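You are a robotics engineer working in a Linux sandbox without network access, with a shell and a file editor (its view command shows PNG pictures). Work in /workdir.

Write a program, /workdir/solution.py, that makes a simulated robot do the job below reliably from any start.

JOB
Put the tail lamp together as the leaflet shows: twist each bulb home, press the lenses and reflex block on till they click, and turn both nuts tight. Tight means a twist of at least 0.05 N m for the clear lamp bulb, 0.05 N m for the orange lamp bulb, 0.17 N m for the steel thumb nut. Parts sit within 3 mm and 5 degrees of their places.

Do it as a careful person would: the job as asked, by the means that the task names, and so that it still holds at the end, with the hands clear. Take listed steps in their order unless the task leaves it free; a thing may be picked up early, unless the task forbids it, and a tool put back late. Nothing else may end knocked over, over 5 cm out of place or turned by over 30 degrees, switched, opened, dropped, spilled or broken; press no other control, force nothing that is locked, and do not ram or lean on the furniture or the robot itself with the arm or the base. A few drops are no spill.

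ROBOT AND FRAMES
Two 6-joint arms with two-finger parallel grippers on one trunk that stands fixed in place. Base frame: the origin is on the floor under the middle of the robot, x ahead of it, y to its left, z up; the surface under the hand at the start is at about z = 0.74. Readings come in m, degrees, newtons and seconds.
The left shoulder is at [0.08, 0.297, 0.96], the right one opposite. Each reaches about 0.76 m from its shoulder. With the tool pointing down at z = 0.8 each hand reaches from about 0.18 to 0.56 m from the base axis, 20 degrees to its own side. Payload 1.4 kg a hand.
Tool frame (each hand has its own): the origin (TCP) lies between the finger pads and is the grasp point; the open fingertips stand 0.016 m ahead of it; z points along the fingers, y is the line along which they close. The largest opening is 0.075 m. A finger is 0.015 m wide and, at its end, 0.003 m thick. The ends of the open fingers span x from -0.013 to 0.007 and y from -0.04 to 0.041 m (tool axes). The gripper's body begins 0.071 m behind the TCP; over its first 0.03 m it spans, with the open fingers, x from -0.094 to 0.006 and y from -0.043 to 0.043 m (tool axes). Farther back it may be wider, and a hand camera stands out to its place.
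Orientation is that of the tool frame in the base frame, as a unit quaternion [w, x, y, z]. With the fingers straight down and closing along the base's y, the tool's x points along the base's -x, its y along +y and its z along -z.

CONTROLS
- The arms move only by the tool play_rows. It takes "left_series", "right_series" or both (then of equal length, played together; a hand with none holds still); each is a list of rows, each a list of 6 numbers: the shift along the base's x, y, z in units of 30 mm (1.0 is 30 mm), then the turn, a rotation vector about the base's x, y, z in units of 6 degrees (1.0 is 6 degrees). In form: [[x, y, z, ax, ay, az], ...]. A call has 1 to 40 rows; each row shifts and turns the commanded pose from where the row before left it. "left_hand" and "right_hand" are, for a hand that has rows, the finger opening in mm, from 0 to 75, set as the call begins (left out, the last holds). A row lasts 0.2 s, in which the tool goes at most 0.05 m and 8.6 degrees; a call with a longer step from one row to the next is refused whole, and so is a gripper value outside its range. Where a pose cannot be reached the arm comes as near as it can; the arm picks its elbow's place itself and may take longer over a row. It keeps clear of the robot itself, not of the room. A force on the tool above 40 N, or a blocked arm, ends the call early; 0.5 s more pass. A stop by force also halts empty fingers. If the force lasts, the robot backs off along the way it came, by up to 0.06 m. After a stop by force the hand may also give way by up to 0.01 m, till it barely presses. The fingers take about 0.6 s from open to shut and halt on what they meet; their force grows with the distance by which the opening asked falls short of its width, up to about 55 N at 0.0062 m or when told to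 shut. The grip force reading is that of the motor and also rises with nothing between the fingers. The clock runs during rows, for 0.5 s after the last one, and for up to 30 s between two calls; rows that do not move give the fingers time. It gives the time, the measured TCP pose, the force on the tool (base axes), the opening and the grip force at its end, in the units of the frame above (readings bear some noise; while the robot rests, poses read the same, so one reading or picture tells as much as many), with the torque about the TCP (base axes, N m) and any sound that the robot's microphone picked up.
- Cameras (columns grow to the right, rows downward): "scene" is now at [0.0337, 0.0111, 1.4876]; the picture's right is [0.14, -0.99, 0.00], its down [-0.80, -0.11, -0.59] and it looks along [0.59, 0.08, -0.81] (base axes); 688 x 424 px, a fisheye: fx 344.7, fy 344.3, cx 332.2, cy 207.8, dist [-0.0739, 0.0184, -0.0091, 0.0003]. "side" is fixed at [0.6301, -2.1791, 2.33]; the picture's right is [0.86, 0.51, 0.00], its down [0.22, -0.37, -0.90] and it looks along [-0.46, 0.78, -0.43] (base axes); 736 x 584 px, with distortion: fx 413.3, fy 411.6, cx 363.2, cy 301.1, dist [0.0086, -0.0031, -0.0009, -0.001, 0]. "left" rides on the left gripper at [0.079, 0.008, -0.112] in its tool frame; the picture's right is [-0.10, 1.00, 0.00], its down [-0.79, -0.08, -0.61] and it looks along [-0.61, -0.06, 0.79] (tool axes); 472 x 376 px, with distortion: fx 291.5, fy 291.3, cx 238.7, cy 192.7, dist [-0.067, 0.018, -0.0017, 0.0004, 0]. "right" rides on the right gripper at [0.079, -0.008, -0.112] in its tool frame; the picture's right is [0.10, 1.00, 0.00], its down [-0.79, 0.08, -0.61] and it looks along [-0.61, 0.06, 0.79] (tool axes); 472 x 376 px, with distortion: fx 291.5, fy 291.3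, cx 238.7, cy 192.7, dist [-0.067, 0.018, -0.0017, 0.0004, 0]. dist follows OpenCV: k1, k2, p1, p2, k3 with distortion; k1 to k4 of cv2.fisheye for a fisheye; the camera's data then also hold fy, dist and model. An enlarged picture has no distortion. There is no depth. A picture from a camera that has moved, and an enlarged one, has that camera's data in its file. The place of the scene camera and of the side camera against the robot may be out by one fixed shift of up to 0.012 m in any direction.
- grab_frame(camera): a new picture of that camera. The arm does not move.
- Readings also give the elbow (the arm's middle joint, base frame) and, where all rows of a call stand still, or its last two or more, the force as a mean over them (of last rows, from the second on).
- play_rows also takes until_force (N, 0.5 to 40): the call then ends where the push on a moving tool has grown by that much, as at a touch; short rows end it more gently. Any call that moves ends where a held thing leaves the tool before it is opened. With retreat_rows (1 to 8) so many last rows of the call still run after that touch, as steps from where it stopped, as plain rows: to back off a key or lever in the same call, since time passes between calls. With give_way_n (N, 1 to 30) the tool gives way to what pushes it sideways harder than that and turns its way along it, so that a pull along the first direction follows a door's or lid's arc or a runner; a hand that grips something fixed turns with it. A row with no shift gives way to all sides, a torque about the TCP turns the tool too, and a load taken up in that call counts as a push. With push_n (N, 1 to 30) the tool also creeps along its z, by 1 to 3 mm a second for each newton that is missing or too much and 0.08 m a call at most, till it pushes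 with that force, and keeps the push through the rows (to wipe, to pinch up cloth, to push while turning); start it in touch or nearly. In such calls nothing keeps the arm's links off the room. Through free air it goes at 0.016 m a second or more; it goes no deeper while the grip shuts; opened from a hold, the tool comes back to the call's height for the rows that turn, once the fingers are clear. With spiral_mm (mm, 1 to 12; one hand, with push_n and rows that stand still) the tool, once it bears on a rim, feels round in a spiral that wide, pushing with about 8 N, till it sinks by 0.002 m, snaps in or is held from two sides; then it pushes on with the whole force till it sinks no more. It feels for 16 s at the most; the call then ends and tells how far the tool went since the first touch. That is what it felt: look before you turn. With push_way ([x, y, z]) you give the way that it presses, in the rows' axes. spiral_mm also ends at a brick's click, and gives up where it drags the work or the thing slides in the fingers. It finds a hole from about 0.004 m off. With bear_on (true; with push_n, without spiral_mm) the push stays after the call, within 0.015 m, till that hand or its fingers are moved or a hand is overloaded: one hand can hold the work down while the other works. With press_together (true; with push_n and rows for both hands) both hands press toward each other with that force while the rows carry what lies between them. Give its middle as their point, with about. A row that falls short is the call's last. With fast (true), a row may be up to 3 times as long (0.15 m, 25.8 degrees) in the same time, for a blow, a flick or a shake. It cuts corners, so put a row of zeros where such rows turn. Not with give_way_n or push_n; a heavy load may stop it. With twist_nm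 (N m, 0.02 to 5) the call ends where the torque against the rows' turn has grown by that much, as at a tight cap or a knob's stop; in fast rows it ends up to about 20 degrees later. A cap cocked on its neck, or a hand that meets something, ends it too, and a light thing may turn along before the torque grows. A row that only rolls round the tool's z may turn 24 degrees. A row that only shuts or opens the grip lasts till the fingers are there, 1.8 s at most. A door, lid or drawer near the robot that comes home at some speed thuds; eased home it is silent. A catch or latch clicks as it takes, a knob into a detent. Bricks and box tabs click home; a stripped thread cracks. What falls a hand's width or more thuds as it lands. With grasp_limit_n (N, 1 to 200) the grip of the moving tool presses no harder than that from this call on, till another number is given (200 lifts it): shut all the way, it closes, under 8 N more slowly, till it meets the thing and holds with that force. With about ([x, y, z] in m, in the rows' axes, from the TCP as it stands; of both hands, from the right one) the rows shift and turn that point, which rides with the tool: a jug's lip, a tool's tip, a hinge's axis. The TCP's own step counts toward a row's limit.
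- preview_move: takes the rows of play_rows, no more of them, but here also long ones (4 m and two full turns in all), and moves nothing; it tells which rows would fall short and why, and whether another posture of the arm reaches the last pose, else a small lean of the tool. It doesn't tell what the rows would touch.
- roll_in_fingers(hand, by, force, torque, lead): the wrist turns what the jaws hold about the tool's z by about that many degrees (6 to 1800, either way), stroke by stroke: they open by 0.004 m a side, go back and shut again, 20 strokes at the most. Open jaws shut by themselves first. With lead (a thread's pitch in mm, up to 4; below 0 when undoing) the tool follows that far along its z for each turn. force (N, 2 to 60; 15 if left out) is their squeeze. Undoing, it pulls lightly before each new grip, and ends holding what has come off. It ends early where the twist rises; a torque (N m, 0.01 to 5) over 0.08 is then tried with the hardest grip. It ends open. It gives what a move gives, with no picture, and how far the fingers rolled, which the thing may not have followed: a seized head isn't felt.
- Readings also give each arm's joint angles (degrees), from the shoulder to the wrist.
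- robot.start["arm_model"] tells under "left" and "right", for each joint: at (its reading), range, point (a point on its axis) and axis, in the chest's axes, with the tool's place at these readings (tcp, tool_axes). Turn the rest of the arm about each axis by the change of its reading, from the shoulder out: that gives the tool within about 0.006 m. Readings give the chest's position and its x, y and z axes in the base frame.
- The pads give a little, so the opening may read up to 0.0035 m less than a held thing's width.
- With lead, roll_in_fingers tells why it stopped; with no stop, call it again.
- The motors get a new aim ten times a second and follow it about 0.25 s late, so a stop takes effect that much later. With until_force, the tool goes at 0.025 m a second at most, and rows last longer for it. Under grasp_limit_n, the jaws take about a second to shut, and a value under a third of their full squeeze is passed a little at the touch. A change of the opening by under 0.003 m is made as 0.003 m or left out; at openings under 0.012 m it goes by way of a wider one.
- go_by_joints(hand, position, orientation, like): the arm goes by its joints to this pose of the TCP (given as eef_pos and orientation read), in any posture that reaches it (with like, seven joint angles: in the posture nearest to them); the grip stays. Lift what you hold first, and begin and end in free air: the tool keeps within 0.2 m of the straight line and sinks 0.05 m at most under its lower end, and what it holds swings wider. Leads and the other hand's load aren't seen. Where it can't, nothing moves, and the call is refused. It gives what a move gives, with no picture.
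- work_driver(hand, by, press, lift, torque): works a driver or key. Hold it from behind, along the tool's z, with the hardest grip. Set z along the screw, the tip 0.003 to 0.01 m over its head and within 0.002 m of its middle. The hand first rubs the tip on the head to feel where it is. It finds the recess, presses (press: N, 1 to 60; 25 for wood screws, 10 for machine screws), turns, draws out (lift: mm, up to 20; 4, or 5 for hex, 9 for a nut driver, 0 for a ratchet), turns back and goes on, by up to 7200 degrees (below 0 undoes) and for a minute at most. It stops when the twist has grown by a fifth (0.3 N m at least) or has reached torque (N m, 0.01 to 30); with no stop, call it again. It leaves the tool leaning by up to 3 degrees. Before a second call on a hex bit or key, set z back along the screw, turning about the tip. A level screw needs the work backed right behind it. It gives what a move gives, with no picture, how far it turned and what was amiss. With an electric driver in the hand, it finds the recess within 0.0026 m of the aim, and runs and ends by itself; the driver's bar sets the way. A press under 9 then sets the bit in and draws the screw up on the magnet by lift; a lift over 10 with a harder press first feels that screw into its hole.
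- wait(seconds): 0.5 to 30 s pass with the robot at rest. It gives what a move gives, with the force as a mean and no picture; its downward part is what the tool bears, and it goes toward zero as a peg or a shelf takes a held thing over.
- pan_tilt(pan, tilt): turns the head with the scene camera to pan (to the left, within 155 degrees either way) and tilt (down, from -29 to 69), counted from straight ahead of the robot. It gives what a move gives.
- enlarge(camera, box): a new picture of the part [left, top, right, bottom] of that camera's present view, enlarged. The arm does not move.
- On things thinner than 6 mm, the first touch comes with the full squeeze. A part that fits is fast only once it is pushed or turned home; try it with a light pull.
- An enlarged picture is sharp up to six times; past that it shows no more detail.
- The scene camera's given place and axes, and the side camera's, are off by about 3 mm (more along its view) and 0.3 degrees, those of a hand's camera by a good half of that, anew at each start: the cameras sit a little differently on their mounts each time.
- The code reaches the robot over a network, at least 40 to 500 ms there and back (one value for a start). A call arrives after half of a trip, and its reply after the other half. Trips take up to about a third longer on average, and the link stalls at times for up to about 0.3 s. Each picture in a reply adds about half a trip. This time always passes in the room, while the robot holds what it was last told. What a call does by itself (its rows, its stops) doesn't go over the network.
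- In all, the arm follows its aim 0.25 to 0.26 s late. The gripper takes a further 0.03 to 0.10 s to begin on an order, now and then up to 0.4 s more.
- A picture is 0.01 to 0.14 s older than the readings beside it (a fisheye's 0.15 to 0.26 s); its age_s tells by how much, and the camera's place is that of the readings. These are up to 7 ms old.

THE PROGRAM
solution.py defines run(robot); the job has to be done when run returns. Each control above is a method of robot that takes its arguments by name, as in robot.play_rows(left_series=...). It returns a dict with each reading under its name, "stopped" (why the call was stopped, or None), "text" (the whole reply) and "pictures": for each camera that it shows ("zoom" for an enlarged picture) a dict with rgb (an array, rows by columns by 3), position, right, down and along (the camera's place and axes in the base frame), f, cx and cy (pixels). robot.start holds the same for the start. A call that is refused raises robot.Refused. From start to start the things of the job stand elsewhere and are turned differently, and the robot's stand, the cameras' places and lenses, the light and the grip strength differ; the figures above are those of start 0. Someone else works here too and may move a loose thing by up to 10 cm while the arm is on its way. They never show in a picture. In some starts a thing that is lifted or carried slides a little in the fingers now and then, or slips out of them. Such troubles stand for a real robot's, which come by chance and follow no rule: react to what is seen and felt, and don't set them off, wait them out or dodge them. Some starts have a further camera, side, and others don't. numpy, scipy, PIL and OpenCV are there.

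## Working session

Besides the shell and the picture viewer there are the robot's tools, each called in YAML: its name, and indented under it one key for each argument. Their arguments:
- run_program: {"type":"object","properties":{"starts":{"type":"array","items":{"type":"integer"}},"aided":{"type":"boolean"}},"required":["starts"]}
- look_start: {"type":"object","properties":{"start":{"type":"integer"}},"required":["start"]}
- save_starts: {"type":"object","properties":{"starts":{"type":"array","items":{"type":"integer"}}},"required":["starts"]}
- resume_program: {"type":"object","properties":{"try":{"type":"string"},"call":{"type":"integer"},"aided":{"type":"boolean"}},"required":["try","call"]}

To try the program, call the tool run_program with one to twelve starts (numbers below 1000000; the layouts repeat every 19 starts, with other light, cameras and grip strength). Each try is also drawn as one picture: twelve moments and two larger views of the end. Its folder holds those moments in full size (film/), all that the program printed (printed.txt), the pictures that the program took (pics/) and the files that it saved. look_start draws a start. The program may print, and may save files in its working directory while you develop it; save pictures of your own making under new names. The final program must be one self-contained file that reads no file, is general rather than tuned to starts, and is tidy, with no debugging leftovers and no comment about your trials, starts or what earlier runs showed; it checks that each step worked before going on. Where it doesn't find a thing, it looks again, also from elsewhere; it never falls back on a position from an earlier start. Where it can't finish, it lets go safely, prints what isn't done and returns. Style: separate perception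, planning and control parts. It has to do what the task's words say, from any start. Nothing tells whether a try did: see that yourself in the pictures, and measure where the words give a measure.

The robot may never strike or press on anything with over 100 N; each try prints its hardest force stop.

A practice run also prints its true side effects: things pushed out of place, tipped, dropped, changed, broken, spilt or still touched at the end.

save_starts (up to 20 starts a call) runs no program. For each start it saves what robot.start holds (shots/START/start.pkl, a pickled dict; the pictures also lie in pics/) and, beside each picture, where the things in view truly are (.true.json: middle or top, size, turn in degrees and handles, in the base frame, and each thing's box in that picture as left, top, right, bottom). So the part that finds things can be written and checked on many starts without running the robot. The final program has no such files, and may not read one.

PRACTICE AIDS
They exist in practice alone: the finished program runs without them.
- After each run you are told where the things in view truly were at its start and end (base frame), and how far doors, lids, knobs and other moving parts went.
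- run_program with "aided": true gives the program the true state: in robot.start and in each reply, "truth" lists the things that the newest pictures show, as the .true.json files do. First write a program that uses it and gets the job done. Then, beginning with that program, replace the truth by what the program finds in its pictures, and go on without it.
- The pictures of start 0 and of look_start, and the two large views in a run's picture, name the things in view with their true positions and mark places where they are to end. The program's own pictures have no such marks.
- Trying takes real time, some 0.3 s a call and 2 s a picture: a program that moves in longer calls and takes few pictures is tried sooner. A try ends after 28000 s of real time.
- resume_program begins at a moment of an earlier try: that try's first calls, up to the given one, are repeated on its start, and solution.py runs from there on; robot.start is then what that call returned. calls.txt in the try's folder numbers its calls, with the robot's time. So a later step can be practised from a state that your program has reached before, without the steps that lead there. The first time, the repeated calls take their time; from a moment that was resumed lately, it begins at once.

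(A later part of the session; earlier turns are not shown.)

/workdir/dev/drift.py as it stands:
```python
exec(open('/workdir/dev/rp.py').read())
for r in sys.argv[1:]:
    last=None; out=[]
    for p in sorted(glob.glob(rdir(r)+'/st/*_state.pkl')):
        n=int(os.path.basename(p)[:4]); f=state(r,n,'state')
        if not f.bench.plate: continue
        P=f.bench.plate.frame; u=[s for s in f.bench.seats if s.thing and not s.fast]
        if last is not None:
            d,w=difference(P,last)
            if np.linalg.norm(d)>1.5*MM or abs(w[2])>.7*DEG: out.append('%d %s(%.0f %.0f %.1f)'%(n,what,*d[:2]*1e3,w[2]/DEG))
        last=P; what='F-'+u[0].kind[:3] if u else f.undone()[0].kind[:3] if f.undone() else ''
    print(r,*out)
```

```bash
cd /workdir; cat src/i_eyes.py src/f_bench.py
```

```text
# =============================================================================
# Control: looking
# =============================================================================

FEW_POINTS = 20     # a thing with fewer edge points in sight counts as hidden


def camera_frame(picture):
    left, _, right = np.linalg.svd(np.stack([picture["right"], picture["down"], picture["along"]], axis=1))
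    return pose(picture["position"], left @ right)


class Camera:
    """Takes pictures without distortion."""

    def __init__(self, link, name):
        picture = link.readings["pictures"][name]
        self.link, self.name, self.frame = link, name, camera_frame(picture)
        self.size = np.array(picture["rgb"].shape[1::-1])
        self.focal, self.centre = picture["f"], np.array([picture["cx"], picture["cy"]])
        self.fisheye, self.bulge = picture.get("model") == "fisheye", picture.get("dist", [0.0])[0]

    def view(self, frame, point=None, width=None):
        """The whole picture, or a part of it, so many pixels wide, around a point."""
        corner, size = np.zeros(2), self.size
        if point is not None:
            local = carry(inverse(frame), point)
            slope = np.hypot(*local[:2]) / local[2]
            slope = np.arctan(slope) if self.fisheye else slope
            pixel = self.centre + self.focal * slope * (1 + self.bulge * slope ** 2) * unit(local[:2])
            size = np.minimum(width * (np.ones(2) if self.fisheye else self.size / self.size[0]), self.size)
            corner = np.clip(pixel - size / 2, 0, self.size - size)
        box = np.r_[corner, corner + size].astype(int).tolist()
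        return View(self.link.call("enlarge", camera=self.name, box=box)["pictures"]["zoom"], frame)


class Overseer:
    """Keeps track of the things on the table with the scene camera. The arms have to be out of its way."""

    RANGE = np.array([(0.12, -0.85), (1.0, 0.75)])
    COARSE = (300, [(0.52, 0.3), (0.52, -0.3)])
    FINE = (190, [(0.74, 0.54), (0.7, 0.17), (0.7, -0.17), (0.74, -0.54),
                  (0.38, 0.46), (0.38, 0.14), (0.38, -0.14), (0.38, -0.46)])
    GAZES = ((0, 60), (25, 50), (-25, 50))

    def __init__(self, link, bench):
        self.link, self.bench, self.camera = link, bench, Camera(link, "scene")
        self.gazes = 0

    def view(self, point, width):
        return self.camera.view(self.camera.frame, point, width)

    def _views(self, width, spots):
        return [self.view((x, y, TABLE), width) for x, y in spots]

    def _finder(self, views):
        chart, bench = Chart(views, *self.RANGE), self.bench
        if bench.table is None:
            bench.table = chart.table_outline()
            if bench.table is None:
                raise Mishap("the table is not to be seen")
            bench.leaflet = chart.leaflet_outline(bench.table)
        return Finder(chart, bench.table, bench.leaflet, bench.things)

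    def look_anew(self):
        """Turns the head another way, finds out how high the camera truly is, and takes stock."""
        pan, tilt = self.GAZES[self.gazes % len(self.GAZES)]
        self.gazes += 1
        self.link.call("pan_tilt", pan=pan, tilt=tilt)
        self.link.call("wait", seconds=0.5)
        self.camera.frame = camera_frame(self.link.call("grab_frame", camera="scene")["pictures"]["scene"])
        views = self._views(*self.FINE)
        finder = self._finder(views)
        if not self.bench.things:
            self._search(finder)
        if self.bench.things:
            eye = Leeway(self.bench.things, finder.chart.eye, spread(10 * MM, 0.3 * DEG))
            slides = [sliding(group, 4 * MM, 1 * DEG) for group in self.bench.groups]
            align(finder.chart, self.bench.things, [], [eye, *slides])
            self.camera.frame = inverse(eye.motion) @ self.camera.frame
            for slide in slides:
                slide.apply()
        for view in views:
            view.frame = self.camera.frame
        self._verify(self._finder(views))
        self._search(self._finder(views))

    def take_stock(self):
        """Makes sure of the known things' places, and looks for those that are missing."""
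        if not self.bench.missing() and not self._doubtful(self._finder(self._views(*self.COARSE))):
            return
        finder = self._finder(self._views(*self.FINE))
        self._verify(finder)
        self._search(finder)

    def _doubtful(self, finder):
        doubtful = [group[0] for group in self.bench.groups if finder.confirm(group) < SURE]
        for thing in self.bench.things:
            thing.doubt = thing.doubt if thing in doubtful else 1 * MM
        return doubtful

    def _verify(self, finder):
        for thing in self._doubtful(finder):
            if thing is self.bench.plate:
                self._follow_lamp(finder)
            elif thing in self.bench.parts:
                self.bench.forget(thing)
        finder.known = list(self.bench.things)

    def _follow_lamp(self, finder):
        finder.known = self.bench.loose
        plate = finder.find("plate", "grey")[0]
        moved = [thing.at(plate.frame @ inverse(self.bench.plate.frame) @ thing.frame) for thing in self.bench.lamp]
        if finder.confirm(moved) > SURE:
            for thing, there in zip(self.bench.lamp, moved):
                thing.frame = there.frame

    def _search(self, finder):
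        bench = self.bench
        for kind, colour in bench.missing():
            seats = bench.free_holes() if kind == "bulb" else []
            thing, score = finder.find(kind, colour, [bench.place_of(seat) for seat in seats])
            if score > SURE:
                bench.things.append(thing)
                finder.known.append(thing)


class HandEye:
    """Finds out with a hand's camera where the hand is among the things, and how it holds a part."""

    def __init__(self, link, bench, arm):
        self.bench, self.arm, self.camera = bench, arm, Camera(link, arm.side)
        self.mount = inverse(arm.read) @ self.camera.frame

    def view(self, point=None, width=None):
        return self.camera.view(self.arm.tool @ self.mount, point, width)

    def learn_mount(self):
        """Corrects the camera's place on the hand by the wide open fingers; tells whether they showed well."""
        view, tool = self.view(), self.arm.tool
        fingers = Thing("hand", OPEN_FINGERS, tool)
        leeway = Leeway([fingers], view.eye, spread(2 * MM, 0.2 * DEG))
        support = align(view, [fingers], [], [leeway]).support()
        if support > 0.7:
            self.mount = inverse(tool) @ inverse(leeway.motion) @ view.frame
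        return support > 0.85

    def _fit(self, view, focus, freedom, doubt, stray):
        """Fits all that may show, with the hand's pose in some doubt and the focus astray by about so much."""
        arm = self.arm
        groups = sorted((group for group in self.bench.groups
                         if arm.held not in group and (focus in group or any(map(view.may_show, group)))),
                        key=lambda group: focus not in group)
        things = [thing for group in groups for thing in group]
        doubts = [max(group[0].doubt, stray * (focus in group)) for group in groups]
        leeways = [sliding(group, shift, 1.5 * shift / group[0].shape.radius) for group, shift in zip(groups, doubts)]
        if freedom is not None:
            leeways.insert(0, Leeway([focus], focus.position, freedom))
        leeways.insert(0, Leeway(things, arm.tool[:3, 3], doubt))
        screens = arm.screens() + ([replace(arm.held, frame=arm.tool @ arm.grip, swell=2 * MM)] if arm.held else [])
        return align(view, things, screens, leeways, searches=2), leeways

    def locate(self, focus, freedom=None):
        """Brings the hand's pose and the things' places into agreement with a picture.

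        The focus has to show; freedom is a covariance by which it may lie otherwise than its group."""
        arm, view, tries = self.arm, self.view(), []
        sought = self.bench.lamp if focus is self.bench.plate else [focus]
        doubt = arm.calibration.doubt(arm.read)
        for scale, shift, stray in ((2, 1.2, 0), (6, 3, 0), (1, 0.3, 0), (2, 1.2, 5), (16, 7, 7)):
            fit, leeways = self._fit(view, focus, freedom, scale * doubt + spread(shift * MM, 0.1 * shift * DEG),
                                     stray * MM)
            shown = fit.support(sought if fit.sought(sought) > FEW_POINTS else None)
            merit = fit.support() + 0.3 * shown - 0.004 * (shift + stray)
            tries.append((merit, min(fit.support(), shown), fit, leeways))
            if min(fit.support(), shown + 0.1) > 0.75:
                break
        _, support, fit, (eye, *leeways) = max(tries, key=lambda found: found[0])
        if support < 0.45:
            if focus in self.bench.parts:
                self.bench.forget(focus)
            raise Mishap(f"the {focus.kind} does not show where it should be")
        information = np.linalg.inv(np.linalg.inv(fit.information / 6 + np.eye(6)) + spread(0.3 * MM, 0.2 * DEG))
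        arm.calibration.learn(arm.read, inverse(eye.motion) @ arm.tool, information)
        for leeway in reversed(leeways):
            leeway.apply()

    def inspect(self):
        """Measures how the held part sits in the fingers."""
        arm, tool = self.arm, self.arm.tool
        part = arm.held.at(tool @ arm.grip)
        view, tries = self.view(part.middle, 80 + 5 * part.shape.radius / MM), []
        screens = arm.screens() + [thing for thing in self.bench.fitted if thing.kind in ("lens", "block")]
        play = 2.0 if SYMMETRY[part.kind] > 4 else 0.5
        for scale, distrust in ((0.4, 0.0), (1, 0.05), (3, 0.12), (7, 0.2)):
            leeway = Leeway([part], carry(tool, PAD), spread(np.array([2, 0.7, 2]) * scale * MM,
                                                             np.array([play, 4, play]) * scale * DEG, tool[:3, :3]))
            fit = align(view, [part], screens, [leeway])
            if not tries and fit.sought() < 2 * FEW_POINTS:
                return
            tries.append((fit.support() - distrust, leeway))
            if tries[-1][0] > 0.76:
                break
        support, leeway = max(tries, key=lambda found: found[0])
        if support < 0.42:
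            raise Mishap(f"the {part.kind} does not sit in the fingers as it should")
        arm.grip = inverse(tool) @ leeway.motion @ part.frame
# =============================================================================
# Planning: what is where, and what goes where
# =============================================================================


@dataclass(frozen=True)
class Levels:
    """Heights of a part's foot on its way into a seat."""
    entry: float        # where it is lined up, above all that stands around
    mouths: tuple       # where it can catch
    release: float      # where the hand lets go
    rest: float         # where it then lies
    home: float         # where it is once it is fast

    @staticmethod
    def of(entry, mouths, release, rest, home):
        return Levels(entry * MM, tuple(mouth * MM for mouth in mouths), release * MM, rest * MM, home * MM)


LEVELS = {"reflector": Levels.of(56, [SOCKET_TOP + 1.5], *[REFLECTOR_FOOT] * 3),
          "bulb": Levels.of(56, [SOCKET_TOP], BULB_FOOT, BULB_FOOT, BULB_FOOT - 2),
          "lens": Levels.of(80, [REFLECTOR_FOOT + 23, BOSS_TOP + 1.2], PLATE_TOP + 1.5, PLATE_TOP + 1.5, PLATE_TOP),
          "block": Levels.of(62, [BOSS_TOP + 1.2], PLATE_TOP + 1.5, PLATE_TOP + 1.5, PLATE_TOP),
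          "rim": Levels.of(90, [PLATE_TOP + 58], PLATE_TOP + 29, PLATE_TOP, PLATE_TOP),
          "nut": Levels.of(60, [STUD_TOP + 1.3], STUD_TOP - 6, STUD_TOP - 6, PLATE_TOP + RIM_TOP + 0.5)}


@dataclass(eq=False)
class Seat:
    """A part's place on the plate or in the rack."""
    name: str
    kind: str
    colour: str
    x: float
    levels: Levels
    base: str = "plate"
    thing: Thing = None
    fast: bool = False
    clicked: bool = False


def lamp_steps():
    """The leaflet's steps in their order; the seats of one step may be filled in any order."""
    def seats(kind, places):
        return [Seat(f"{name} {kind}", kind, colour, x * MM, LEVELS[kind]) for name, x, colour in places]

    def bays(*colours):
        return [place for place in zip(("STOP", "TURN", "BACK", "TAIL"), BAYS, colours) if place[2]]

    return [seats("reflector", bays(*["grey"] * 4)),
            seats("bulb", bays(None, "orange", None, None)),
            seats("bulb", bays("clear", None, "clear", "clear")),
            seats("lens", bays(None, "orange", "clear", None)),     # inner ones first, for the fingers' sake
            seats("lens", bays("red", None, None, "red")),
            seats("block", [("reflex", BLOCK_BAY, "red")]),
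            seats("rim", [("lamp", 0, "grey")]),
            seats("nut", zip(("left", "right"), STUDS, ["grey"] * 2))]


def rack_seats():
    levels = Levels.of(35, [RACK_TOP], *[RACK_FLOOR] * 3)
    return [Seat("rack's hole", "bulb", "any", x * MM, levels, "rack") for x in RACK_HOLES]


class Bench:
    """All that is known about the table and the things on it."""

    def __init__(self):
        self.things = []
        self.table = self.leaflet = None        # outlines on the table's plane
        self.steps = lamp_steps()

    @property
    def seats(self):
        return [seat for step in self.steps for seat in step]

    def first(self, kind):
        return next((thing for thing in self.things if thing.kind == kind), None)

    @property
    def plate(self):
        return self.first("plate")

    @property
    def fitted(self):
        return [seat.thing for seat in self.seats if seat.thing]

    @property
    def lamp(self):
        return [self.plate] + self.fitted if self.plate else []

    @property
    def loose(self):
        return [thing for thing in self.things if thing not in self.lamp]

    @property
    def parts(self):
        """The parts that are still to be fitted."""
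        return [thing for thing in self.loose if thing.kind != "rack"]

    @property
    def groups(self):
        """The things, gathered into those that move together."""
        return [self.lamp] * bool(self.plate) + [[thing] for thing in self.loose]

    def missing(self):
        wanted = list(INVENTORY)
        for thing in self.things:
            wanted.remove((thing.kind, thing.colour))
        return wanted

    def place_of(self, seat, height=None):
        """The pose of a part in a seat, by default at the height at which it is let go."""
        return self.first(seat.base).frame @ pose((seat.x, 0, seat.levels.release if height is None else height))

    def free_holes(self):
        return [seat for seat in rack_seats() if self.first("rack")
                and all(np.linalg.norm(thing.position - self.place_of(seat)[:3, 3]) > 12 * MM for thing in self.things)]

    def forget(self, thing):
        self.things.remove(thing)
        for seat in self.seats:
            if seat.thing is thing:
                seat.thing, seat.fast, seat.clicked = None, False, False


class Terrain:
    """How high things stand on each square millimetre, drawn with several margins around them."""

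    LOW, SIZE = np.array([-0.45, -1.0]), np.array([1550, 2000])
    MARGINS = (0, 2, 4, 7, 11)

    def __init__(self, bench, without=()):
        blocks = [] if bench.leaflet is None else [(240, bench.leaflet)]
        for thing in [CHEST, *bench.things]:
            if thing not in without:
                bodies = [carry(thing.frame, solid.corners) for solid in thing.shape.solids]
                blocks += [((corners[:, 2].max() - TABLE) / MM, corners[:, :2]) for corners in bodies]
        self.heights = np.zeros((len(self.MARGINS), *self.SIZE), np.uint8)
        for top, corners in sorted(blocks, key=lambda block: block[0]):
            outline = cv2.convexHull(np.round((corners - self.LOW)[:, ::-1] / MM * 16).astype(np.int32))
            for layer, margin in zip(self.heights, self.MARGINS):
                cv2.fillConvexPoly(layer, outline, round(top + margin), shift=4)
                if margin:
                    cv2.polylines(layer, [outline], True, round(top + margin), 2 * margin, shift=4)

    def headroom(self, points, levels):
        """How far each point lies above the things, with the margin of its level."""
        cells = np.clip(((points[..., :2] - self.LOW) / MM + 0.5).astype(np.int32), 0, self.SIZE - 1)
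        return points[..., 2] - TABLE - self.heights[levels, cells[..., 0], cells[..., 1]] * MM

    def crowding(self, tools, opening, mirror):
        """For each pose of the hand: 0 where it has plenty of room, up to infinity where it touches."""
        skin, levels = hand_skin(opening, mirror)
        points = skin @ tools[:, :3, :3].transpose(0, 2, 1) + tools[:, None, :3, 3]
        cost = np.where((points[..., 2] < TABLE + (1 + 2.5 * levels) * MM).any(1), np.inf, 0.0)
        for extra, price in enumerate((np.inf, 1.5, 0.7)):
            cost[(self.headroom(points, levels + extra) < 0).any(1)] += price
        return cost

    def blindness(self, tools):
        """For each pose of the hand: 1 if something hides the fingertips from its camera, a little if that looks level."""
        sight = np.linspace([64, 0, -86], [21, 0, -14], 12) * MM @ tools[:, :3, :3].transpose(0, 2, 1)
        hidden = (self.headroom(sight + tools[:, None, :3, 3], 2) < 0).any(1)
        return np.maximum(hidden, 0.3 * ramp(sight[:, 0, 2], 25 * MM, 8 * MM))


@functools.cache
def skin_of(shape, *spacings):
    """Points on each solid of a shape; the last spacing holds for all further solids."""
    return [solid.surface(spacings[min(index, len(spacings) - 1)] * MM) for index, solid in enumerate(shape.solids)]


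def hand_skin(opening, mirror):
    """Points on the hand in tool axes, and the level of margin that each needs."""
    groups = [(points + EY * side * opening / 2, int(index > 1)) for side in (-1, 1)
              for index, points in enumerate(skin_of(FINGERS[side], 4, 5, 9, 14))]
    groups += [(points, 2) for points in skin_of(PALM, 22, 40) + skin_of(BOOMS[mirror], 12, 9)]
    return (np.vstack([points for points, _ in groups]),
            np.concatenate([np.full(len(points), level) for points, level in groups]))
```

run_program:
  starts: [86,87,88,90,91,92,94]
  aided: true

```text
start 86: the program ran to its end; ended at 511 s after 282 calls; force stops 0; side effects: none; picture: runs/033_start86/film.png
truly, at the start (base frame, m): lamp back plate middle [0.58, -0.018, 0.758], turned -46.0 degrees; lamp reflector middle [0.351, 0.162, 0.751], turned 50.0 degrees; lamp reflector middle [0.186, 0.153, 0.751], turned 133.0 degrees; lamp reflector middle [0.295, 0.253, 0.751], turned -20.0 degrees; lamp reflector middle [0.351, -0.04, 0.751], turned 31.0 degrees; lamp rim middle [0.618, 0.085, 0.746], turned -46.0 degrees; clear lamp bulb middle [0.561, -0.29, 0.75], turned -75.0 degrees; orange lamp bulb middle [0.291, 0.086, 0.751], turned -146.0 degrees; clear lamp bulb middle [0.413, -0.074, 0.751], turned 127.0 degrees; clear lamp bulb middle [0.305, 0.018, 0.751], turned 163.0 degrees; red lens middle [0.791, -0.149, 0.769], turned 13.0 degrees; orange lens middle [0.63, -0.239, 0.769], turned 152.0 degrees; clear lens middle [0.538, -0.185, 0.769], turned 152.0 degrees; red lens middle [0.743, -0.278, 0.769], turned -120.0 degrees; red reflex block middle [0.72, -0.383, 0.753], turned 46.0 degrees; steel thumb nut middle [0.434, 0.263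, 0.748], turned -34.0 degrees
truly, at the end (base frame, m): lamp back plate middle [0.391, 0.081, 0.758], turned -39.0 degrees; lamp reflector middle [0.354, 0.111, 0.769], turned 39.0 degrees; lamp reflector middle [0.186, 0.153, 0.751], turned 133.0 degrees; lamp reflector middle [0.304, 0.151, 0.769], turned -49.0 degrees; lamp reflector middle [0.403, 0.071, 0.769], turned 48.0 degrees; lamp rim middle [0.618, 0.085, 0.746], turned -46.0 degrees; clear lamp bulb middle [0.561, -0.29, 0.75], turned -75.0 degrees; orange lamp bulb middle [0.278, 0.081, 0.751], turned -157.0 degrees; clear lamp bulb middle [0.413, -0.074, 0.751], turned 126.0 degrees; clear lamp bulb middle [0.305, 0.018, 0.751], turned 163.0 degrees; red lens middle [0.791, -0.149, 0.769], turned 13.0 degrees; orange lens middle [0.63, -0.239, 0.769], turned 152.0 degrees; clear lens middle [0.538, -0.185, 0.769], turned 152.0 degrees; red lens middle [0.743, -0.278, 0.769], turned -120.0 degrees; red reflex block middle [0.72, -0.383, 0.753], turned 46.0 degrees; steel thumb nut middle [0.434, 0.263, 0.748], turned -34.0 degrees
Mishap: a pose is out of reach.
Mishap: a pose is out of reach.
Mishap: a pose is out of reach.
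Mishap: a pose is out of reach.
Mishap: a pose is out of reach.
Mishap: a pose is out of reach.
Mishap: a pose is out of reach.

start 87: the program ran to its end; ended at 1680 s after 1117 calls; force stops 0; side effects: none; picture: runs/033_start87/film.png
truly, at the start (base frame, m): lamp back plate middle [0.445, -0.256, 0.758], turned -89.0 degrees; lamp reflector middle [0.456, 0.119, 0.751], turned -81.0 degrees; lamp reflector middle [0.272, 0.04, 0.751], turned 76.0 degrees; lamp reflector middle [0.475, 0.013, 0.751], turned 90.0 degrees; lamp reflector middle [0.562, 0.048, 0.751], turned 171.0 degrees; lamp rim middle [0.558, -0.282, 0.746], turned -86.0 degrees; clear lamp bulb middle [0.383, -0.023, 0.751], turned -99.0 degrees; orange lamp bulb middle [0.342, -0.393, 0.751], turned -170.0 degrees; clear lamp bulb middle [0.544, -0.056, 0.751], turned -14.0 degrees; clear lamp bulb middle [0.291, -0.142, 0.751], turned -161.0 degrees; red lens middle [0.346, -0.465, 0.769], turned 5.0 degrees; orange lens middle [0.677, -0.422, 0.769], turned 105.0 degrees; clear lens middle [0.366, -0.613, 0.769], turned 38.0 degrees; red lens middle [0.265, -0.359, 0.769], turned 6.0 degrees; red reflex block middle [0.526, -0.579, 0.753], turned -31.0 degrees; steel thumb nut middle [0.353, 0.169, 0.748], turned -12.0 degrees
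truly, at the end (base frame, m): lamp back plate middle [0.434, -0.254, 0.758], turned -93.0 degrees; lamp reflector middle [0.429, -0.334, 0.769], turned 176.0 degrees; lamp reflector middle [0.433, -0.269, 0.769], turned 12.0 degrees; lamp reflector middle [0.44, -0.142, 0.769], turned 66.0 degrees; lamp reflector middle [0.436, -0.206, 0.769], turned -174.0 degrees; lamp rim middle [0.434, -0.254, 0.758], turned -94.0 degrees; clear lamp bulb middle [0.433, -0.27, 0.782], turned 161.0 degrees; red lens middle [0.429, -0.333, 0.781], turned -94.0 degrees; orange lens middle [0.437, -0.206, 0.781], turned 176.0 degrees; clear lens middle [0.433, -0.27, 0.781], turned 86.0 degrees; red lens middle [0.441, -0.142, 0.781], turned 86.0 degrees; red reflex block middle [0.426, -0.38, 0.765], turned 86.0 degrees; steel thumb nut middle [0.444, -0.086, 0.772], turned -81.0 degrees; steel thumb nut middle [0.423, -0.421, 0.772], turned 153.0 degrees

start 88: the program ran to its end; ended at 2556 s after 1379 calls; force stops 0; side effects: none; picture: runs/033_start88/film.png
truly, at the start (base frame, m): lamp back plate middle [0.55, -0.005, 0.758], turned -91.0 degrees; lamp reflector middle [0.381, 0.228, 0.751], turned 30.0 degrees; lamp reflector middle [0.371, 0.139, 0.751], turned 147.0 degrees; lamp reflector middle [0.474, 0.335, 0.751], turned -138.0 degrees; lamp reflector middle [0.7, 0.269, 0.751], turned 46.0 degrees; lamp rim middle [0.659, -0.01, 0.746], turned -88.0 degrees; clear lamp bulb middle [0.389, -0.179, 0.751], turned -168.0 degrees; orange lamp bulb middle [0.441, -0.068, 0.751], turned -67.0 degrees; clear lamp bulb middle [0.395, 0.309, 0.751], turned 127.0 degrees; clear lamp bulb middle [0.361, 0.398, 0.751], turned -163.0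 degrees; red lens middle [0.573, -0.432, 0.769], turned -85.0 degrees; orange lens middle [0.418, -0.365, 0.769], turned -120.0 degrees; clear lens middle [0.623, -0.336, 0.769], turned -139.0 degrees; red lens middle [0.515, -0.279, 0.769], turned -93.0 degrees; red reflex block middle [0.528, -0.349, 0.753], turned -83.0 degrees; steel thumb nut middle [0.517, 0.222, 0.748], turned -53.0 degrees
truly, at the end (base frame, m): lamp back plate middle [0.544, 0.0, 0.758], turned -93.0 degrees; lamp reflector middle [0.542, -0.016, 0.769], turned -6.0 degrees; lamp reflector middle [0.549, 0.112, 0.769], turned 155.0 degrees; lamp reflector middle [0.547, 0.048, 0.769], turned 178.0 degrees; lamp reflector middle [0.539, -0.081, 0.769], turned -18.0 degrees; lamp rim middle [0.544, 0.0, 0.758], turned -93.0 degrees; orange lamp bulb middle [0.546, 0.048, 0.782], turned -109.0 degrees; clear lamp bulb middle [0.55, 0.112, 0.782], turned 26.0 degrees; clear lamp bulb middle [0.543, -0.016, 0.782], turned 54.0 degrees; red lens middle [0.55, 0.112, 0.781], turned -4.0 degrees; orange lens middle [0.546, 0.048, 0.781], turned -3.0 degrees; clear lens middle [0.543, -0.016, 0.781], turned -93.0 degrees; red lens middle [0.539, -0.08, 0.781], turned -3.0 degrees; red reflex block middle [0.537, -0.127, 0.765], turned 87.0 degrees; steel thumb nut middle [0.534, -0.168, 0.772], turned -135.0 degrees; steel thumb nut middle [0.553, 0.168, 0.772], turned -75.0 degrees
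Mishap: the bulb does not go into its seat.

start 90: the program ran to its end; ended at 804 s after 485 calls; force stops 0; side effects: none; picture: runs/033_start90/film.png
truly, at the start (base frame, m): lamp back plate middle [0.535, -0.1, 0.758], turned -90.0 degrees; lamp reflector middle [0.653, 0.154, 0.751], turned -167.0 degrees; lamp reflector middle [0.48, 0.165, 0.751], turned 12.0 degrees; lamp reflector middle [0.41, 0.326, 0.751], turned -94.0 degrees; lamp rim middle [0.646, -0.106, 0.746], turned -88.0 degrees; clear lamp bulb middle [0.472, 0.253, 0.751], turned 122.0 degrees; orange lamp bulb middle [0.58, -0.375, 0.751], turned -91.0 degrees; clear lamp bulb middle [0.407, -0.182, 0.751], turned -97.0 degrees; clear lamp bulb middle [0.472, -0.037, 0.751], turned -42.0 degrees; red lens middle [0.489, -0.433, 0.769], turned -174.0 degrees; orange lens middle [0.434, -0.314, 0.769], turned 52.0 degrees; clear lens middle [0.388, -0.412, 0.769], turned -140.0 degrees; red lens middle [0.458, -0.582, 0.769], turned -4.0 degrees; red reflex block middle [0.685, -0.375, 0.753], turned 146.0 degrees; steel thumb nut middle [0.65, 0.254, 0.748], turned 130.0 degrees; steel thumb nut middle [0.411, 0.087, 0.748], turned 172.0 degrees
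truly, at the end (base frame, m): lamp back plate middle [0.532, -0.099, 0.758], turned -92.0 degrees; lamp reflector middle [0.531, -0.115, 0.769], turned -149.0 degrees; lamp reflector middle [0.53, -0.179, 0.769], turned 173.0 degrees; lamp reflector middle [0.535, 0.013, 0.769], turned 1.0 degrees; lamp reflector middle [0.533, -0.05, 0.769], turned -164.0 degrees; lamp rim middle [0.646, -0.106, 0.746], turned -88.0 degrees; clear lamp bulb middle [0.535, 0.013, 0.782], turned 77.0 degrees; orange lamp bulb middle [0.533, -0.051, 0.782], turned 134.0 degrees; clear lamp bulb middle [0.529, -0.179, 0.782], turned -108.0 degrees; clear lamp bulb middle [0.471, -0.038, 0.751], turned -44.0 degrees; red lens middle [0.489, -0.433, 0.769], turned -174.0 degrees; orange lens middle [0.434, -0.314, 0.769], turned 52.0 degrees; clear lens middle [0.388, -0.412, 0.769], turned -140.0 degrees; red lens middle [0.458, -0.582, 0.769], turned -4.0 degrees; red reflex block middle [0.685, -0.375, 0.753], turned 146.0 degrees; steel thumb nut middle [0.411, 0.087, 0.748], turned 172.0 degrees
Mishap: the reflector does not show where it should be.
Mishap: no part for the BACK bulb is in sight and in reach.
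Mishap: no part for the BACK bulb is in sight and in reach.
Mishap: no part for the BACK bulb is in sight and in reach.
Mishap: no part for the BACK bulb is in sight and in reach.
Mishap: no part for the BACK bulb is in sight and in reach.
Mishap: no part for the BACK bulb is in sight and in reach.

start 91: the program ran to its end; ended at 1737 s after 1159 calls; force stops 0; side effects: none; picture: runs/033_start91/film.png
truly, at the start (base frame, m): lamp back plate middle [0.448, -0.239, 0.758], turned -94.0 degrees; lamp reflector middle [0.365, 0.068, 0.751], turned -1.0 degrees; lamp reflector middle [0.294, 0.182, 0.751], turned -74.0 degrees; lamp reflector middle [0.493, 0.145, 0.751], turned 9.0 degrees; lamp reflector middle [0.49, 0.05, 0.751], turned 146.0 degrees; lamp rim middle [0.561, -0.312, 0.746], turned -88.0 degrees; clear lamp bulb middle [0.361, -0.329, 0.751], turned 47.0 degrees; orange lamp bulb middle [0.302, -0.076, 0.751], turned 139.0 degrees; clear lamp bulb middle [0.272, -0.149, 0.751], turned 79.0 degrees; clear lamp bulb middle [0.363, 0.134, 0.751], turned 173.0 degrees; red lens middle [0.35, -0.651, 0.769], turned -91.0 degrees; orange lens middle [0.273, -0.354, 0.769], turned 125.0 degrees; clear lens middle [0.436, -0.532, 0.769], turned -63.0 degrees; red lens middle [0.574, -0.561, 0.769], turned -165.0 degrees; red reflex block middle [0.289, -0.246, 0.753], turned -32.0 degrees; steel thumb nut middle [0.579, -0.046, 0.748], turned 34.0 degrees
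truly, at the end (base frame, m): lamp back plate middle [0.432, -0.236, 0.758], turned -111.0 degrees; lamp reflector middle [0.403, -0.311, 0.769], turned -72.0 degrees; lamp reflector middle [0.449, -0.191, 0.769], turned -144.0 degrees; lamp reflector middle [0.426, -0.251, 0.769], turned -12.0 degrees; lamp reflector middle [0.472, -0.131, 0.769], turned 135.0 degrees; lamp rim middle [0.432, -0.236, 0.758], turned -111.0 degrees; clear lamp bulb middle [0.472, -0.132, 0.782], turned 23.0 degrees; red lens middle [0.472, -0.132, 0.781], turned 68.0 degrees; orange lens middle [0.449, -0.191, 0.781], turned 158.0 degrees; clear lens middle [0.426, -0.251, 0.781], turned -22.0 degrees; red lens middle [0.403, -0.311, 0.781], turned -112.0 degrees; red reflex block middle [0.386, -0.355, 0.765], turned 68.0 degrees; steel thumb nut middle [0.371, -0.393, 0.772], turned -11.0 degrees; steel thumb nut middle [0.493, -0.08, 0.772], turned -54.0 degrees
Mishap: a pose is out of reach.
Mishap: the lens does not show where it should be.

start 92: the program ran to its end; ended at 116 s after 56 calls; force stops 8, the hardest at 45 N; side effects: tl lens is still touched; picture: runs/033_start92/film.png
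truly, at the start (base frame, m): lamp back plate middle [0.591, -0.016, 0.758], turned -93.0 degrees; lamp reflector middle [0.478, 0.126, 0.751], turned 71.0 degrees; lamp reflector middle [0.42, 0.264, 0.751], turned -104.0 degrees; lamp reflector middle [0.504, 0.382, 0.751], turned -44.0 degrees; lamp reflector middle [0.541, 0.229, 0.751], turned 17.0 degrees; lamp rim middle [0.729, -0.002, 0.746], turned -80.0 degrees; clear lamp bulb middle [0.451, 0.039, 0.751], turned 133.0 degrees; orange lamp bulb middle [0.399, 0.143, 0.751], turned 155.0 degrees; clear lamp bulb middle [0.48, -0.056, 0.768], turned -80.0 degrees; clear lamp bulb middle [0.413, -0.232, 0.751], turned 172.0 degrees; red lens middle [0.563, -0.44, 0.769], turned 148.0 degrees; orange lens middle [0.49, -0.129, 0.769], turned -104.0 degrees; clear lens middle [0.743, -0.308, 0.769], turned 95.0 degrees; red lens middle [0.511, -0.254, 0.769], turned -8.0 degrees; red reflex block middle [0.457, -0.422, 0.753], turned -39.0 degrees; steel thumb nut middle [0.603, 0.35, 0.748], turned 85.0 degrees
truly, at the end (base frame, m): lamp back plate middle [0.591, -0.016, 0.758], turned -93.0 degrees; lamp reflector middle [0.478, 0.126, 0.751], turned 71.0 degrees; lamp reflector middle [0.42, 0.264, 0.751], turned -104.0 degrees; lamp reflector middle [0.504, 0.382, 0.751], turned -44.0 degrees; lamp reflector middle [0.541, 0.229, 0.751], turned 17.0 degrees; lamp rim middle [0.729, -0.002, 0.746], turned -80.0 degrees; clear lamp bulb middle [0.451, 0.039, 0.751], turned 133.0 degrees; orange lamp bulb middle [0.399, 0.143, 0.751], turned 155.0 degrees; clear lamp bulb middle [0.48, -0.056, 0.768], turned -80.0 degrees; clear lamp bulb middle [0.413, -0.232, 0.751], turned 172.0 degrees; red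 lens middle [0.563, -0.44, 0.769], turned 148.0 degrees; orange lens middle [0.446, -0.348, 0.826], turned -90.0 degrees; clear lens middle [0.743, -0.308, 0.769], turned 95.0 degrees; red lens middle [0.516, -0.35, 0.769], turned -12.0 degrees; red reflex block middle [0.457, -0.422, 0.753], turned -39.0 degrees; steel thumb nut middle [0.603, 0.35, 0.748], turned 85.0 degrees
Mishap: stopped in row 10 (right hand): the force on the tool passed its limit at 41 N (the readings are from after the stop); the commanded pose is now the measured one.
Mishap: stopped in row 8 (right hand): the force on the tool passed its limit at 41 N (the readings are from after the stop); the commanded pose is now the measured one.
Mishap: stopped in row 8 (right hand): the force on the tool passed its limit at 45 N (the readings are from after the stop); the commanded pose is now the measured one.
Mishap: stopped in row 8 (right hand): the force on the tool passed its limit at 43 N (the readings are from after the stop); the commanded pose is now the measured one.
Mishap: stopped in row 9 (right hand): the force on the tool passed its limit at 42 N (the readings are from after the stop); the commanded pose is now the measured one.
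Mishap: stopped in row 8 (right hand): the force on the tool passed its limit at 43 N (the readings are from after the stop); the commanded pose is now the measured one.
Mishap: stopped in row 9 (right hand): the force on the tool passed its limit at 42 N (the readings are from after the stop); the commanded pose is now the measured one.

start 94: the program ran to its end; ended at 1699 s after 1092 calls; force stops 0; side effects: none; picture: runs/033_start94/film.png
truly, at the start (base frame, m): lamp back plate middle [0.464, -0.064, 0.758], turned -87.0 degrees; lamp reflector middle [0.33, 0.133, 0.751], turned -11.0 degrees; lamp reflector middle [0.334, 0.271, 0.751], turned 128.0 degrees; lamp reflector middle [0.486, 0.407, 0.751], turned 43.0 degrees; lamp rim middle [0.578, -0.037, 0.746], turned -93.0 degrees; clear lamp bulb middle [0.379, 0.184, 0.751], turned -123.0 degrees; orange lamp bulb middle [0.317, 0.064, 0.751], turned -175.0 degrees; clear lamp bulb middle [0.485, 0.216, 0.751], turned -106.0 degrees; clear lamp bulb middle [0.618, 0.262, 0.751], turned 50.0 degrees; red lens middle [0.582, -0.301, 0.769], turned -17.0 degrees; orange lens middle [0.402, -0.338, 0.769], turned 26.0 degrees; clear lens middle [0.513, -0.505, 0.769], turned -179.0 degrees; red lens middle [0.579, -0.407, 0.769], turned -64.0 degrees; red reflex block middle [0.358, -0.192, 0.753], turned 65.0 degrees; steel thumb nut middle [0.628, 0.191, 0.748], turned 153.0 degrees
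truly, at the end (base frame, m): lamp back plate middle [0.44, -0.057, 0.758], turned -89.0 degrees; lamp reflector middle [0.437, 0.055, 0.769], turned -10.0 degrees; lamp reflector middle [0.439, -0.009, 0.769], turned 99.0 degrees; lamp reflector middle [0.44, -0.073, 0.769], turned -25.0 degrees; lamp rim middle [0.44, -0.057, 0.758], turned -88.0 degrees; clear lamp bulb middle [0.441, -0.073, 0.782], turned 92.0 degrees; orange lamp bulb middle [0.439, -0.009, 0.782], turned 97.0 degrees; clear lamp bulb middle [0.442, -0.137, 0.782], turned 108.0 degrees; clear lamp bulb middle [0.437, 0.055, 0.782], turned 10.0 degrees; red lens middle [0.442, -0.137, 0.781], turned 91.0 degrees; orange lens middle [0.439, -0.009, 0.781], turned 1.0 degrees; clear lens middle [0.441, -0.073, 0.781], turned -89.0 degrees; red lens middle [0.437, 0.055, 0.781], turned 1.0 degrees; red reflex block middle [0.443, -0.184, 0.765], turned 91.0 degrees; steel thumb nut middle [0.444, -0.225, 0.772], turned 89.0 degrees; steel thumb nut middle [0.436, 0.111, 0.772], turned 63.0 degrees
```

```bash
cd /workdir; dev/sum.sh 033
```

```text
== 033_start86
 |31 Lref 0>0t |47 Lref 0>0t |65 Rpla 35>35t F:bul |94 Lref 0>0 m.s..s.. |161 Lref 0>0 m. |189 Lref 5>5 m.s. |222 Lref -20>-20(224 ["left hand out of reach, approached as) **224 a pose is out of reach** |228 Rref 40>40(230 ["right hand out of reach, approached as) **230 a pose is out of reach** |234 Lref -20>-20(236 ["left hand out of reach, approached as) **236 a pose is out of reach** |240 Rref 40>40(242 ["right hand out of reach, approached as) **242 a pose is out of reach** |246 Lref -20>-20(248 ["left hand out of reach, approached as) **248 a pose is out of reach** |260 Lref -20>-20(262 ["left hand out of reach, approached as) **262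 a pose is out of reach** |274 Lref -20>-20(276 ["left hand out of reach, approached as) **276 a pose is out of reach** |280 Rref 40>40(282 ["right hand out of reach, approached as) **282 a pose is out of reach**
END 282 t=511 undone 13 real 447 cpu 35
== 033_start87
 |33 Rref 0>0 m. |66 Rref 20>20 m. |102 Rref 30>30 m.s. |139 Rref 40>40 m.s. |173 Rbul 0>0t |194 Rbul 40>-40 m.s. twT |245 Rbul 40>-40 m. twT |294 Rbul 40>-40 m.s. twT |351 Rbul 0>10t |371 Rbul 40>-40 m. twT |428 Rlen 5>5 m. m.p!p |480 Rlen 45>45t |504 Rlen 0>0 m. m.!p |553 Rlen 0>0 m. m.s.!p |608 Rlen 0>0 m. m.p!p |652 Rblo 25>25 m.s.!p |698 Rrim 20>20 m.s.. |751 Rnut 20>20 m.s tw~11T |909 Lnut 35>35 m. tw~24T
END 1117 t=1680 undone 0 real 1993 cpu 135
== 033_start88
 |31 Lref 20>20 m. |61 Lref 25>25 m.s. |97 Lref 30>30 m.s. |141 Lref 40>40 m. |173 Rbul 40>-40 m.s..s..s..s..s. **278 the bulb does not go into its seat** |286 Lbul 0>0t |308 Lbul 40>-40 m.s. twT |366 Lbul 35>-45 m.s. twT |420 Lbul -35>45 m. twT |473 Rbul 0>0t |491 Rbul 40>-40 m.s. twT |554 Rlen 35>35 m. m.s.!p |613 Rlen 0>0t |633 Llen -20>-20 m. m.s.!p |687 Rlen 25>25 m.s. m.p!p |745 Rlen 20>20t |765 Llen -20>-20 m. m.!p |811 Rblo 35>35 m.s.!p |855 Rrim 35>35 m.s. |893 Lnut -10>-10 m. tw~29T |1211 Lnut 15>15t |1228 Rnut 15>15 m. tw~10T
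END 1379 t=2556 undone 0 real 2751 cpu 149
== 033_start90
 |31 Lref 30>30 m. |63 Lref 35>35 F:ref **65 the reflector does not show where it should be** |75 Lref 35>35 m.s. |113 Lref 40>40 m.s. |150 Lref 40>40t |166 Rref 25>25 m.s. |201 Rbul 20>20t |221 Rbul -35>45 m. twT |270 Lbul -35>45 m. twT |317 Rbul 0>0t |337 Rbul 40>-40 m.s. twT **407 no part for the BACK bulb is in sight and in reach** **420 no part for the BACK bulb is in sight and in reach** **433 no part for the BACK bulb is in sight and in reach** **446 no part for the BACK bulb is in sight and in reach** **459 no part for the BACK bulb is in sight and in reach** **472 no part for the BACK bulb is in sight and in reach** **485 no part for the BACK bulb is in sight and in reach**
END 485 t=800 undone 9 real 804 cpu 116
== 033_start91
 |33 Rref 10>10 m. |64 Rref 20>20 m.s. |104 Rref 25>25 m.s. |138 Rref 40>40 m. |173 Rbul 40>-40 m.s. twT |227 Lbul -35>45 m. twT(279 ["right hand out of reach, approached as) **279 a pose is out of reach** twT F:bul |305 Rbul 0>0t |321 Rbul 40>-40 m. twT |373 Rlen 0>0t |391 Rbul 30>0t |411 Rbul 40>-40 m. twT |463 Rlen 0>0 m. m.s.!p |512 Rlen 5>5 F:len **514 the lens does not show where it should be** |523 Rlen 0>0 m. m.p!p |567 Rlen 10>10 m. m.s.p!p |623 Rlen 40>40 m. m.!p |674 Rblo 15>15 m.s.!p |730 Rrim 20>20 m. |762 Rnut 30>30 m. tw~10T |903 Lnut 35>35 m. tw~24T
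END 1159 t=1737 undone 0 real 2209 cpu 145
== 033_start92
 |31 Rlen 10>10t(42 stopped in row 10 (right hand): the forc) **42 stopped in row 10 (right hand): the force on the tool passed**(44 stopped in row 8 (right hand): the force) **44 stopped in row 8 (right hand): the force on the tool passed **(46 stopped in row 8 (right hand): the force) **46 stopped in row 8 (right hand): the force on the tool passed **(48 stopped in row 8 (right hand): the force) **48 stopped in row 8 (right hand): the force on the tool passed **(50 stopped in row 9 (right hand): the force) **50 stopped in row 9 (right hand): the force on the tool passed **(52 stopped in row 8 (right hand): the force) **52 stopped in row 8 (right hand): the force on the tool passed **(54 stopped in row 9 (right hand): the force) **54 stopped in row 9 (right hand): the force on the tool passed **(56 stopped in row 10 (right hand): the forc) **56 stopped in row 10 (right hand): the force on the tool passed**
END 56 t=116 undone 16 real 115 cpu 12
== 033_start94
 |31 Lref 10>10 m. |61 Lref 15>15 m. |97 Lref 25>25 m.s. |130 Lref 40>40 m.s. |173 Rbul 40>-40 m. twT |228 Lbul 40>-40 m. twT |280 Lbul 40>-40 m.s. twT |334 Lbul 40>-40 m.s. twT |388 Rlen 15>15 m. m.!p |437 Rlen 20>20 m. m.!p |486 Rlen 25>25 m. m.s.!p |544 Rlen 25>25 m. m.s.!p |602 Rblo 35>35 m.s.!p |649 Rrim 20>20 m.s. |685 Lnut -5>-5 m. tw~24T |942 Lnut 45>45 m. tw~10T
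END 1092 t=1699 undone 0 real 1990 cpu 92
```

```bash
cd /workdir; dev/lg 033:92 28 50; echo; dev/lg 033:91 270 305; echo; python dev/drift.py 033:91; grep -h "out of reach" runs/033_start86/log.txt | head -3 | cut -c1-400
```

```text
28 locate l plate x1 sup 0.89/0.86 n499 [0.1 -1.1 0.7] [-0.1 0.1 -0.] slide [0.1 0.2 0. -0.1] 
31 take_stock calls 2 missing [] head [27.3 -4.3 1477.] real 49 cpu 8
31 PICK right orange lens [488.7 -127.9 768.9] lean 10 > 10 [440. -340.] cost 3.2 q [20.8 50.9 73.8 47.1 -5.5 34.4]
33 locate r lens x1 sup 0.85/0.86 n127 [1.1 0.8 0.1] [-0. 0. 0.1] slide [0.3 0.2 0. -0.2] 
35 locate r lens x1 sup 0.85/0.87 n141 [-0.2 0.4 0.2] [-0.1 -0.1 -0.] slide [0.1 -0. 0. -0.] 
35 close_in -> [-0.7 0.5 28.3] [0.1 0.1 0.4]
37 locate r lens x1 sup 0.85/0.88 n157 [0.2 0.5 0.] [0.1 -0. 0.2] slide [-0. 0. 0. -0.] 
37 close_in -> [-0.3 0.4 0.7] [0.1 0.3 0.4]
40 inspect lens x1 sup 0.86 [-0.6 0.1 0.3] [0. -0.8 0.] op 57.2 T[119.2 -95.9 52.] tilt 0 est[118. -95.6 51.8] 
40 PUT_DOWN right
42 !! stopped in row 10 (right hand): the force on the tool passed its limit []
42 MISHAP stopped in row 10 (right hand): the force on the tool passed its limit at 41 N (the readings are from after the stop); the commanded pose is now the measured on
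42 PUT_DOWN right
44 !! stopped in row 8 (right hand): the force on the tool passed its limit []
44 MISHAP stopped in row 8 (right hand): the force on the tool passed its limit at 41 N (the readings are from after the stop); the commanded pose is now the measured one
44 PUT_DOWN right
46 !! stopped in row 8 (right hand): the force on the tool passed its limit []
46 MISHAP stopped in row 8 (right hand): the force on the tool passed its limit at 45 N (the readings are from after the stop); the commanded pose is now the measured one
46 PUT_DOWN right
48 !! stopped in row 8 (right hand): the force on the tool passed its limit []
48 MISHAP stopped in row 8 (right hand): the force on the tool passed its limit at 43 N (the readings are from after the stop); the commanded pose is now the measured one
48 PUT_DOWN right
50 !! stopped in row 9 (right hand): the force on the tool passed its limit []
50 MISHAP stopped in row 9 (right hand): the force on the tool passed its limit at 42 N (the readings are from after the stop); the commanded pose is now the measured one
50 PUT_DOWN right

271 locate r plate x1 sup 0.90/0.87 n600 [0. -0.3 -0.] [-0. 0. -0.1] slide [0. 0.1 0. -0.] 
271 close_in -> [-1.1 -0.7 1.2] [0.1 0.2 0.2]
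274 !! stopped in row 11 (right hand): the torque grew by the amount asked; t []
278 stroke (True, 81) lag 1.8 op 23.5 [0.15, 0.03, 0.4]
279 !! ["right hand out of reach, approached as far as the arm can: row 1 (row 1: the arm can't take that pose from this posture; short by 0.0 m and 3.0 degrees)"]
279 MISHAP a pose is out of reach
280 TWIST right STOP bulb lean 10 76..-32
282 locate r plate x4 sup 0.92/0.88 n513 [0.1 -2. 0.6] [0.1 0. -0.1] slide [-13.4 2.8 0. -5.9] 
284 locate r plate x1 sup 0.91/0.88 n550 [-0.2 -0.3 -0.1] [0. -0. -0.] slide [-0.2 0. 0. -0.1] 
284 close_in -> [0.2 0.5 22.3] [0. -0. -0.]
286 locate r plate x1 sup 0.85/0.80 n594 [0.5 2. 0.] [-0.1 0. 0.2] slide [-0. -0.1 0. -0.1] 
286 close_in -> [-0.5 -0. 0.6] [-0. 0.1 -0.1]
289 !! stopped in row 2 (right hand): the torque grew by the amount asked; th []
291 stroke (True, 6) lag 1.9 op 23.8 [0.05, 0.16, 0.36]
293 CHECK_SEATED right STOP bulb
294 locate r bulb x1 sup 0.93/0.87 n68 [0.9 -1. -0.1] [0. 0.1 0.5] slide [0.3 -0.1 -0.1 -0.] T[-111.3 0.1 42.] tilt 0 est[-112.1 0.4 41.9] 
305 FORGET clear bulb [358.1 -333.6 751.4]
305 take_stock calls 10 missing [] head [28.9 -6.1 1481.4] real 417 cpu 45
305 PICK right clear bulb [267.1 -155. 751.4] lean 0 > 0 [336.7 -3.3] cost 9.3 q [35.4 26.4 129.3 24.7 0.3 4.7]

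033:91 224 F-bul(-0 0 -1.0) 294 F-bul(-17 2 -8.2) 318 bul(-3 0 -1.0) 370 F-bul(5 1 -4.6) 460 F-bul(-0 1 -1.6)
 224   346    !!   ["left hand out of reach, approached as far as the arm can: row 8 (row 8: the arm would meet the robot's body; short by 0.006 m and 0.0 degrees)"]
 224   346   MISHAP a pose is out of reach
 230   369    !!   ["right hand out of reach, approached as far as the arm can: row 9 (row 9: the arm would meet the robot's body; short by 0.009 m and 0.0 degrees)"]
```

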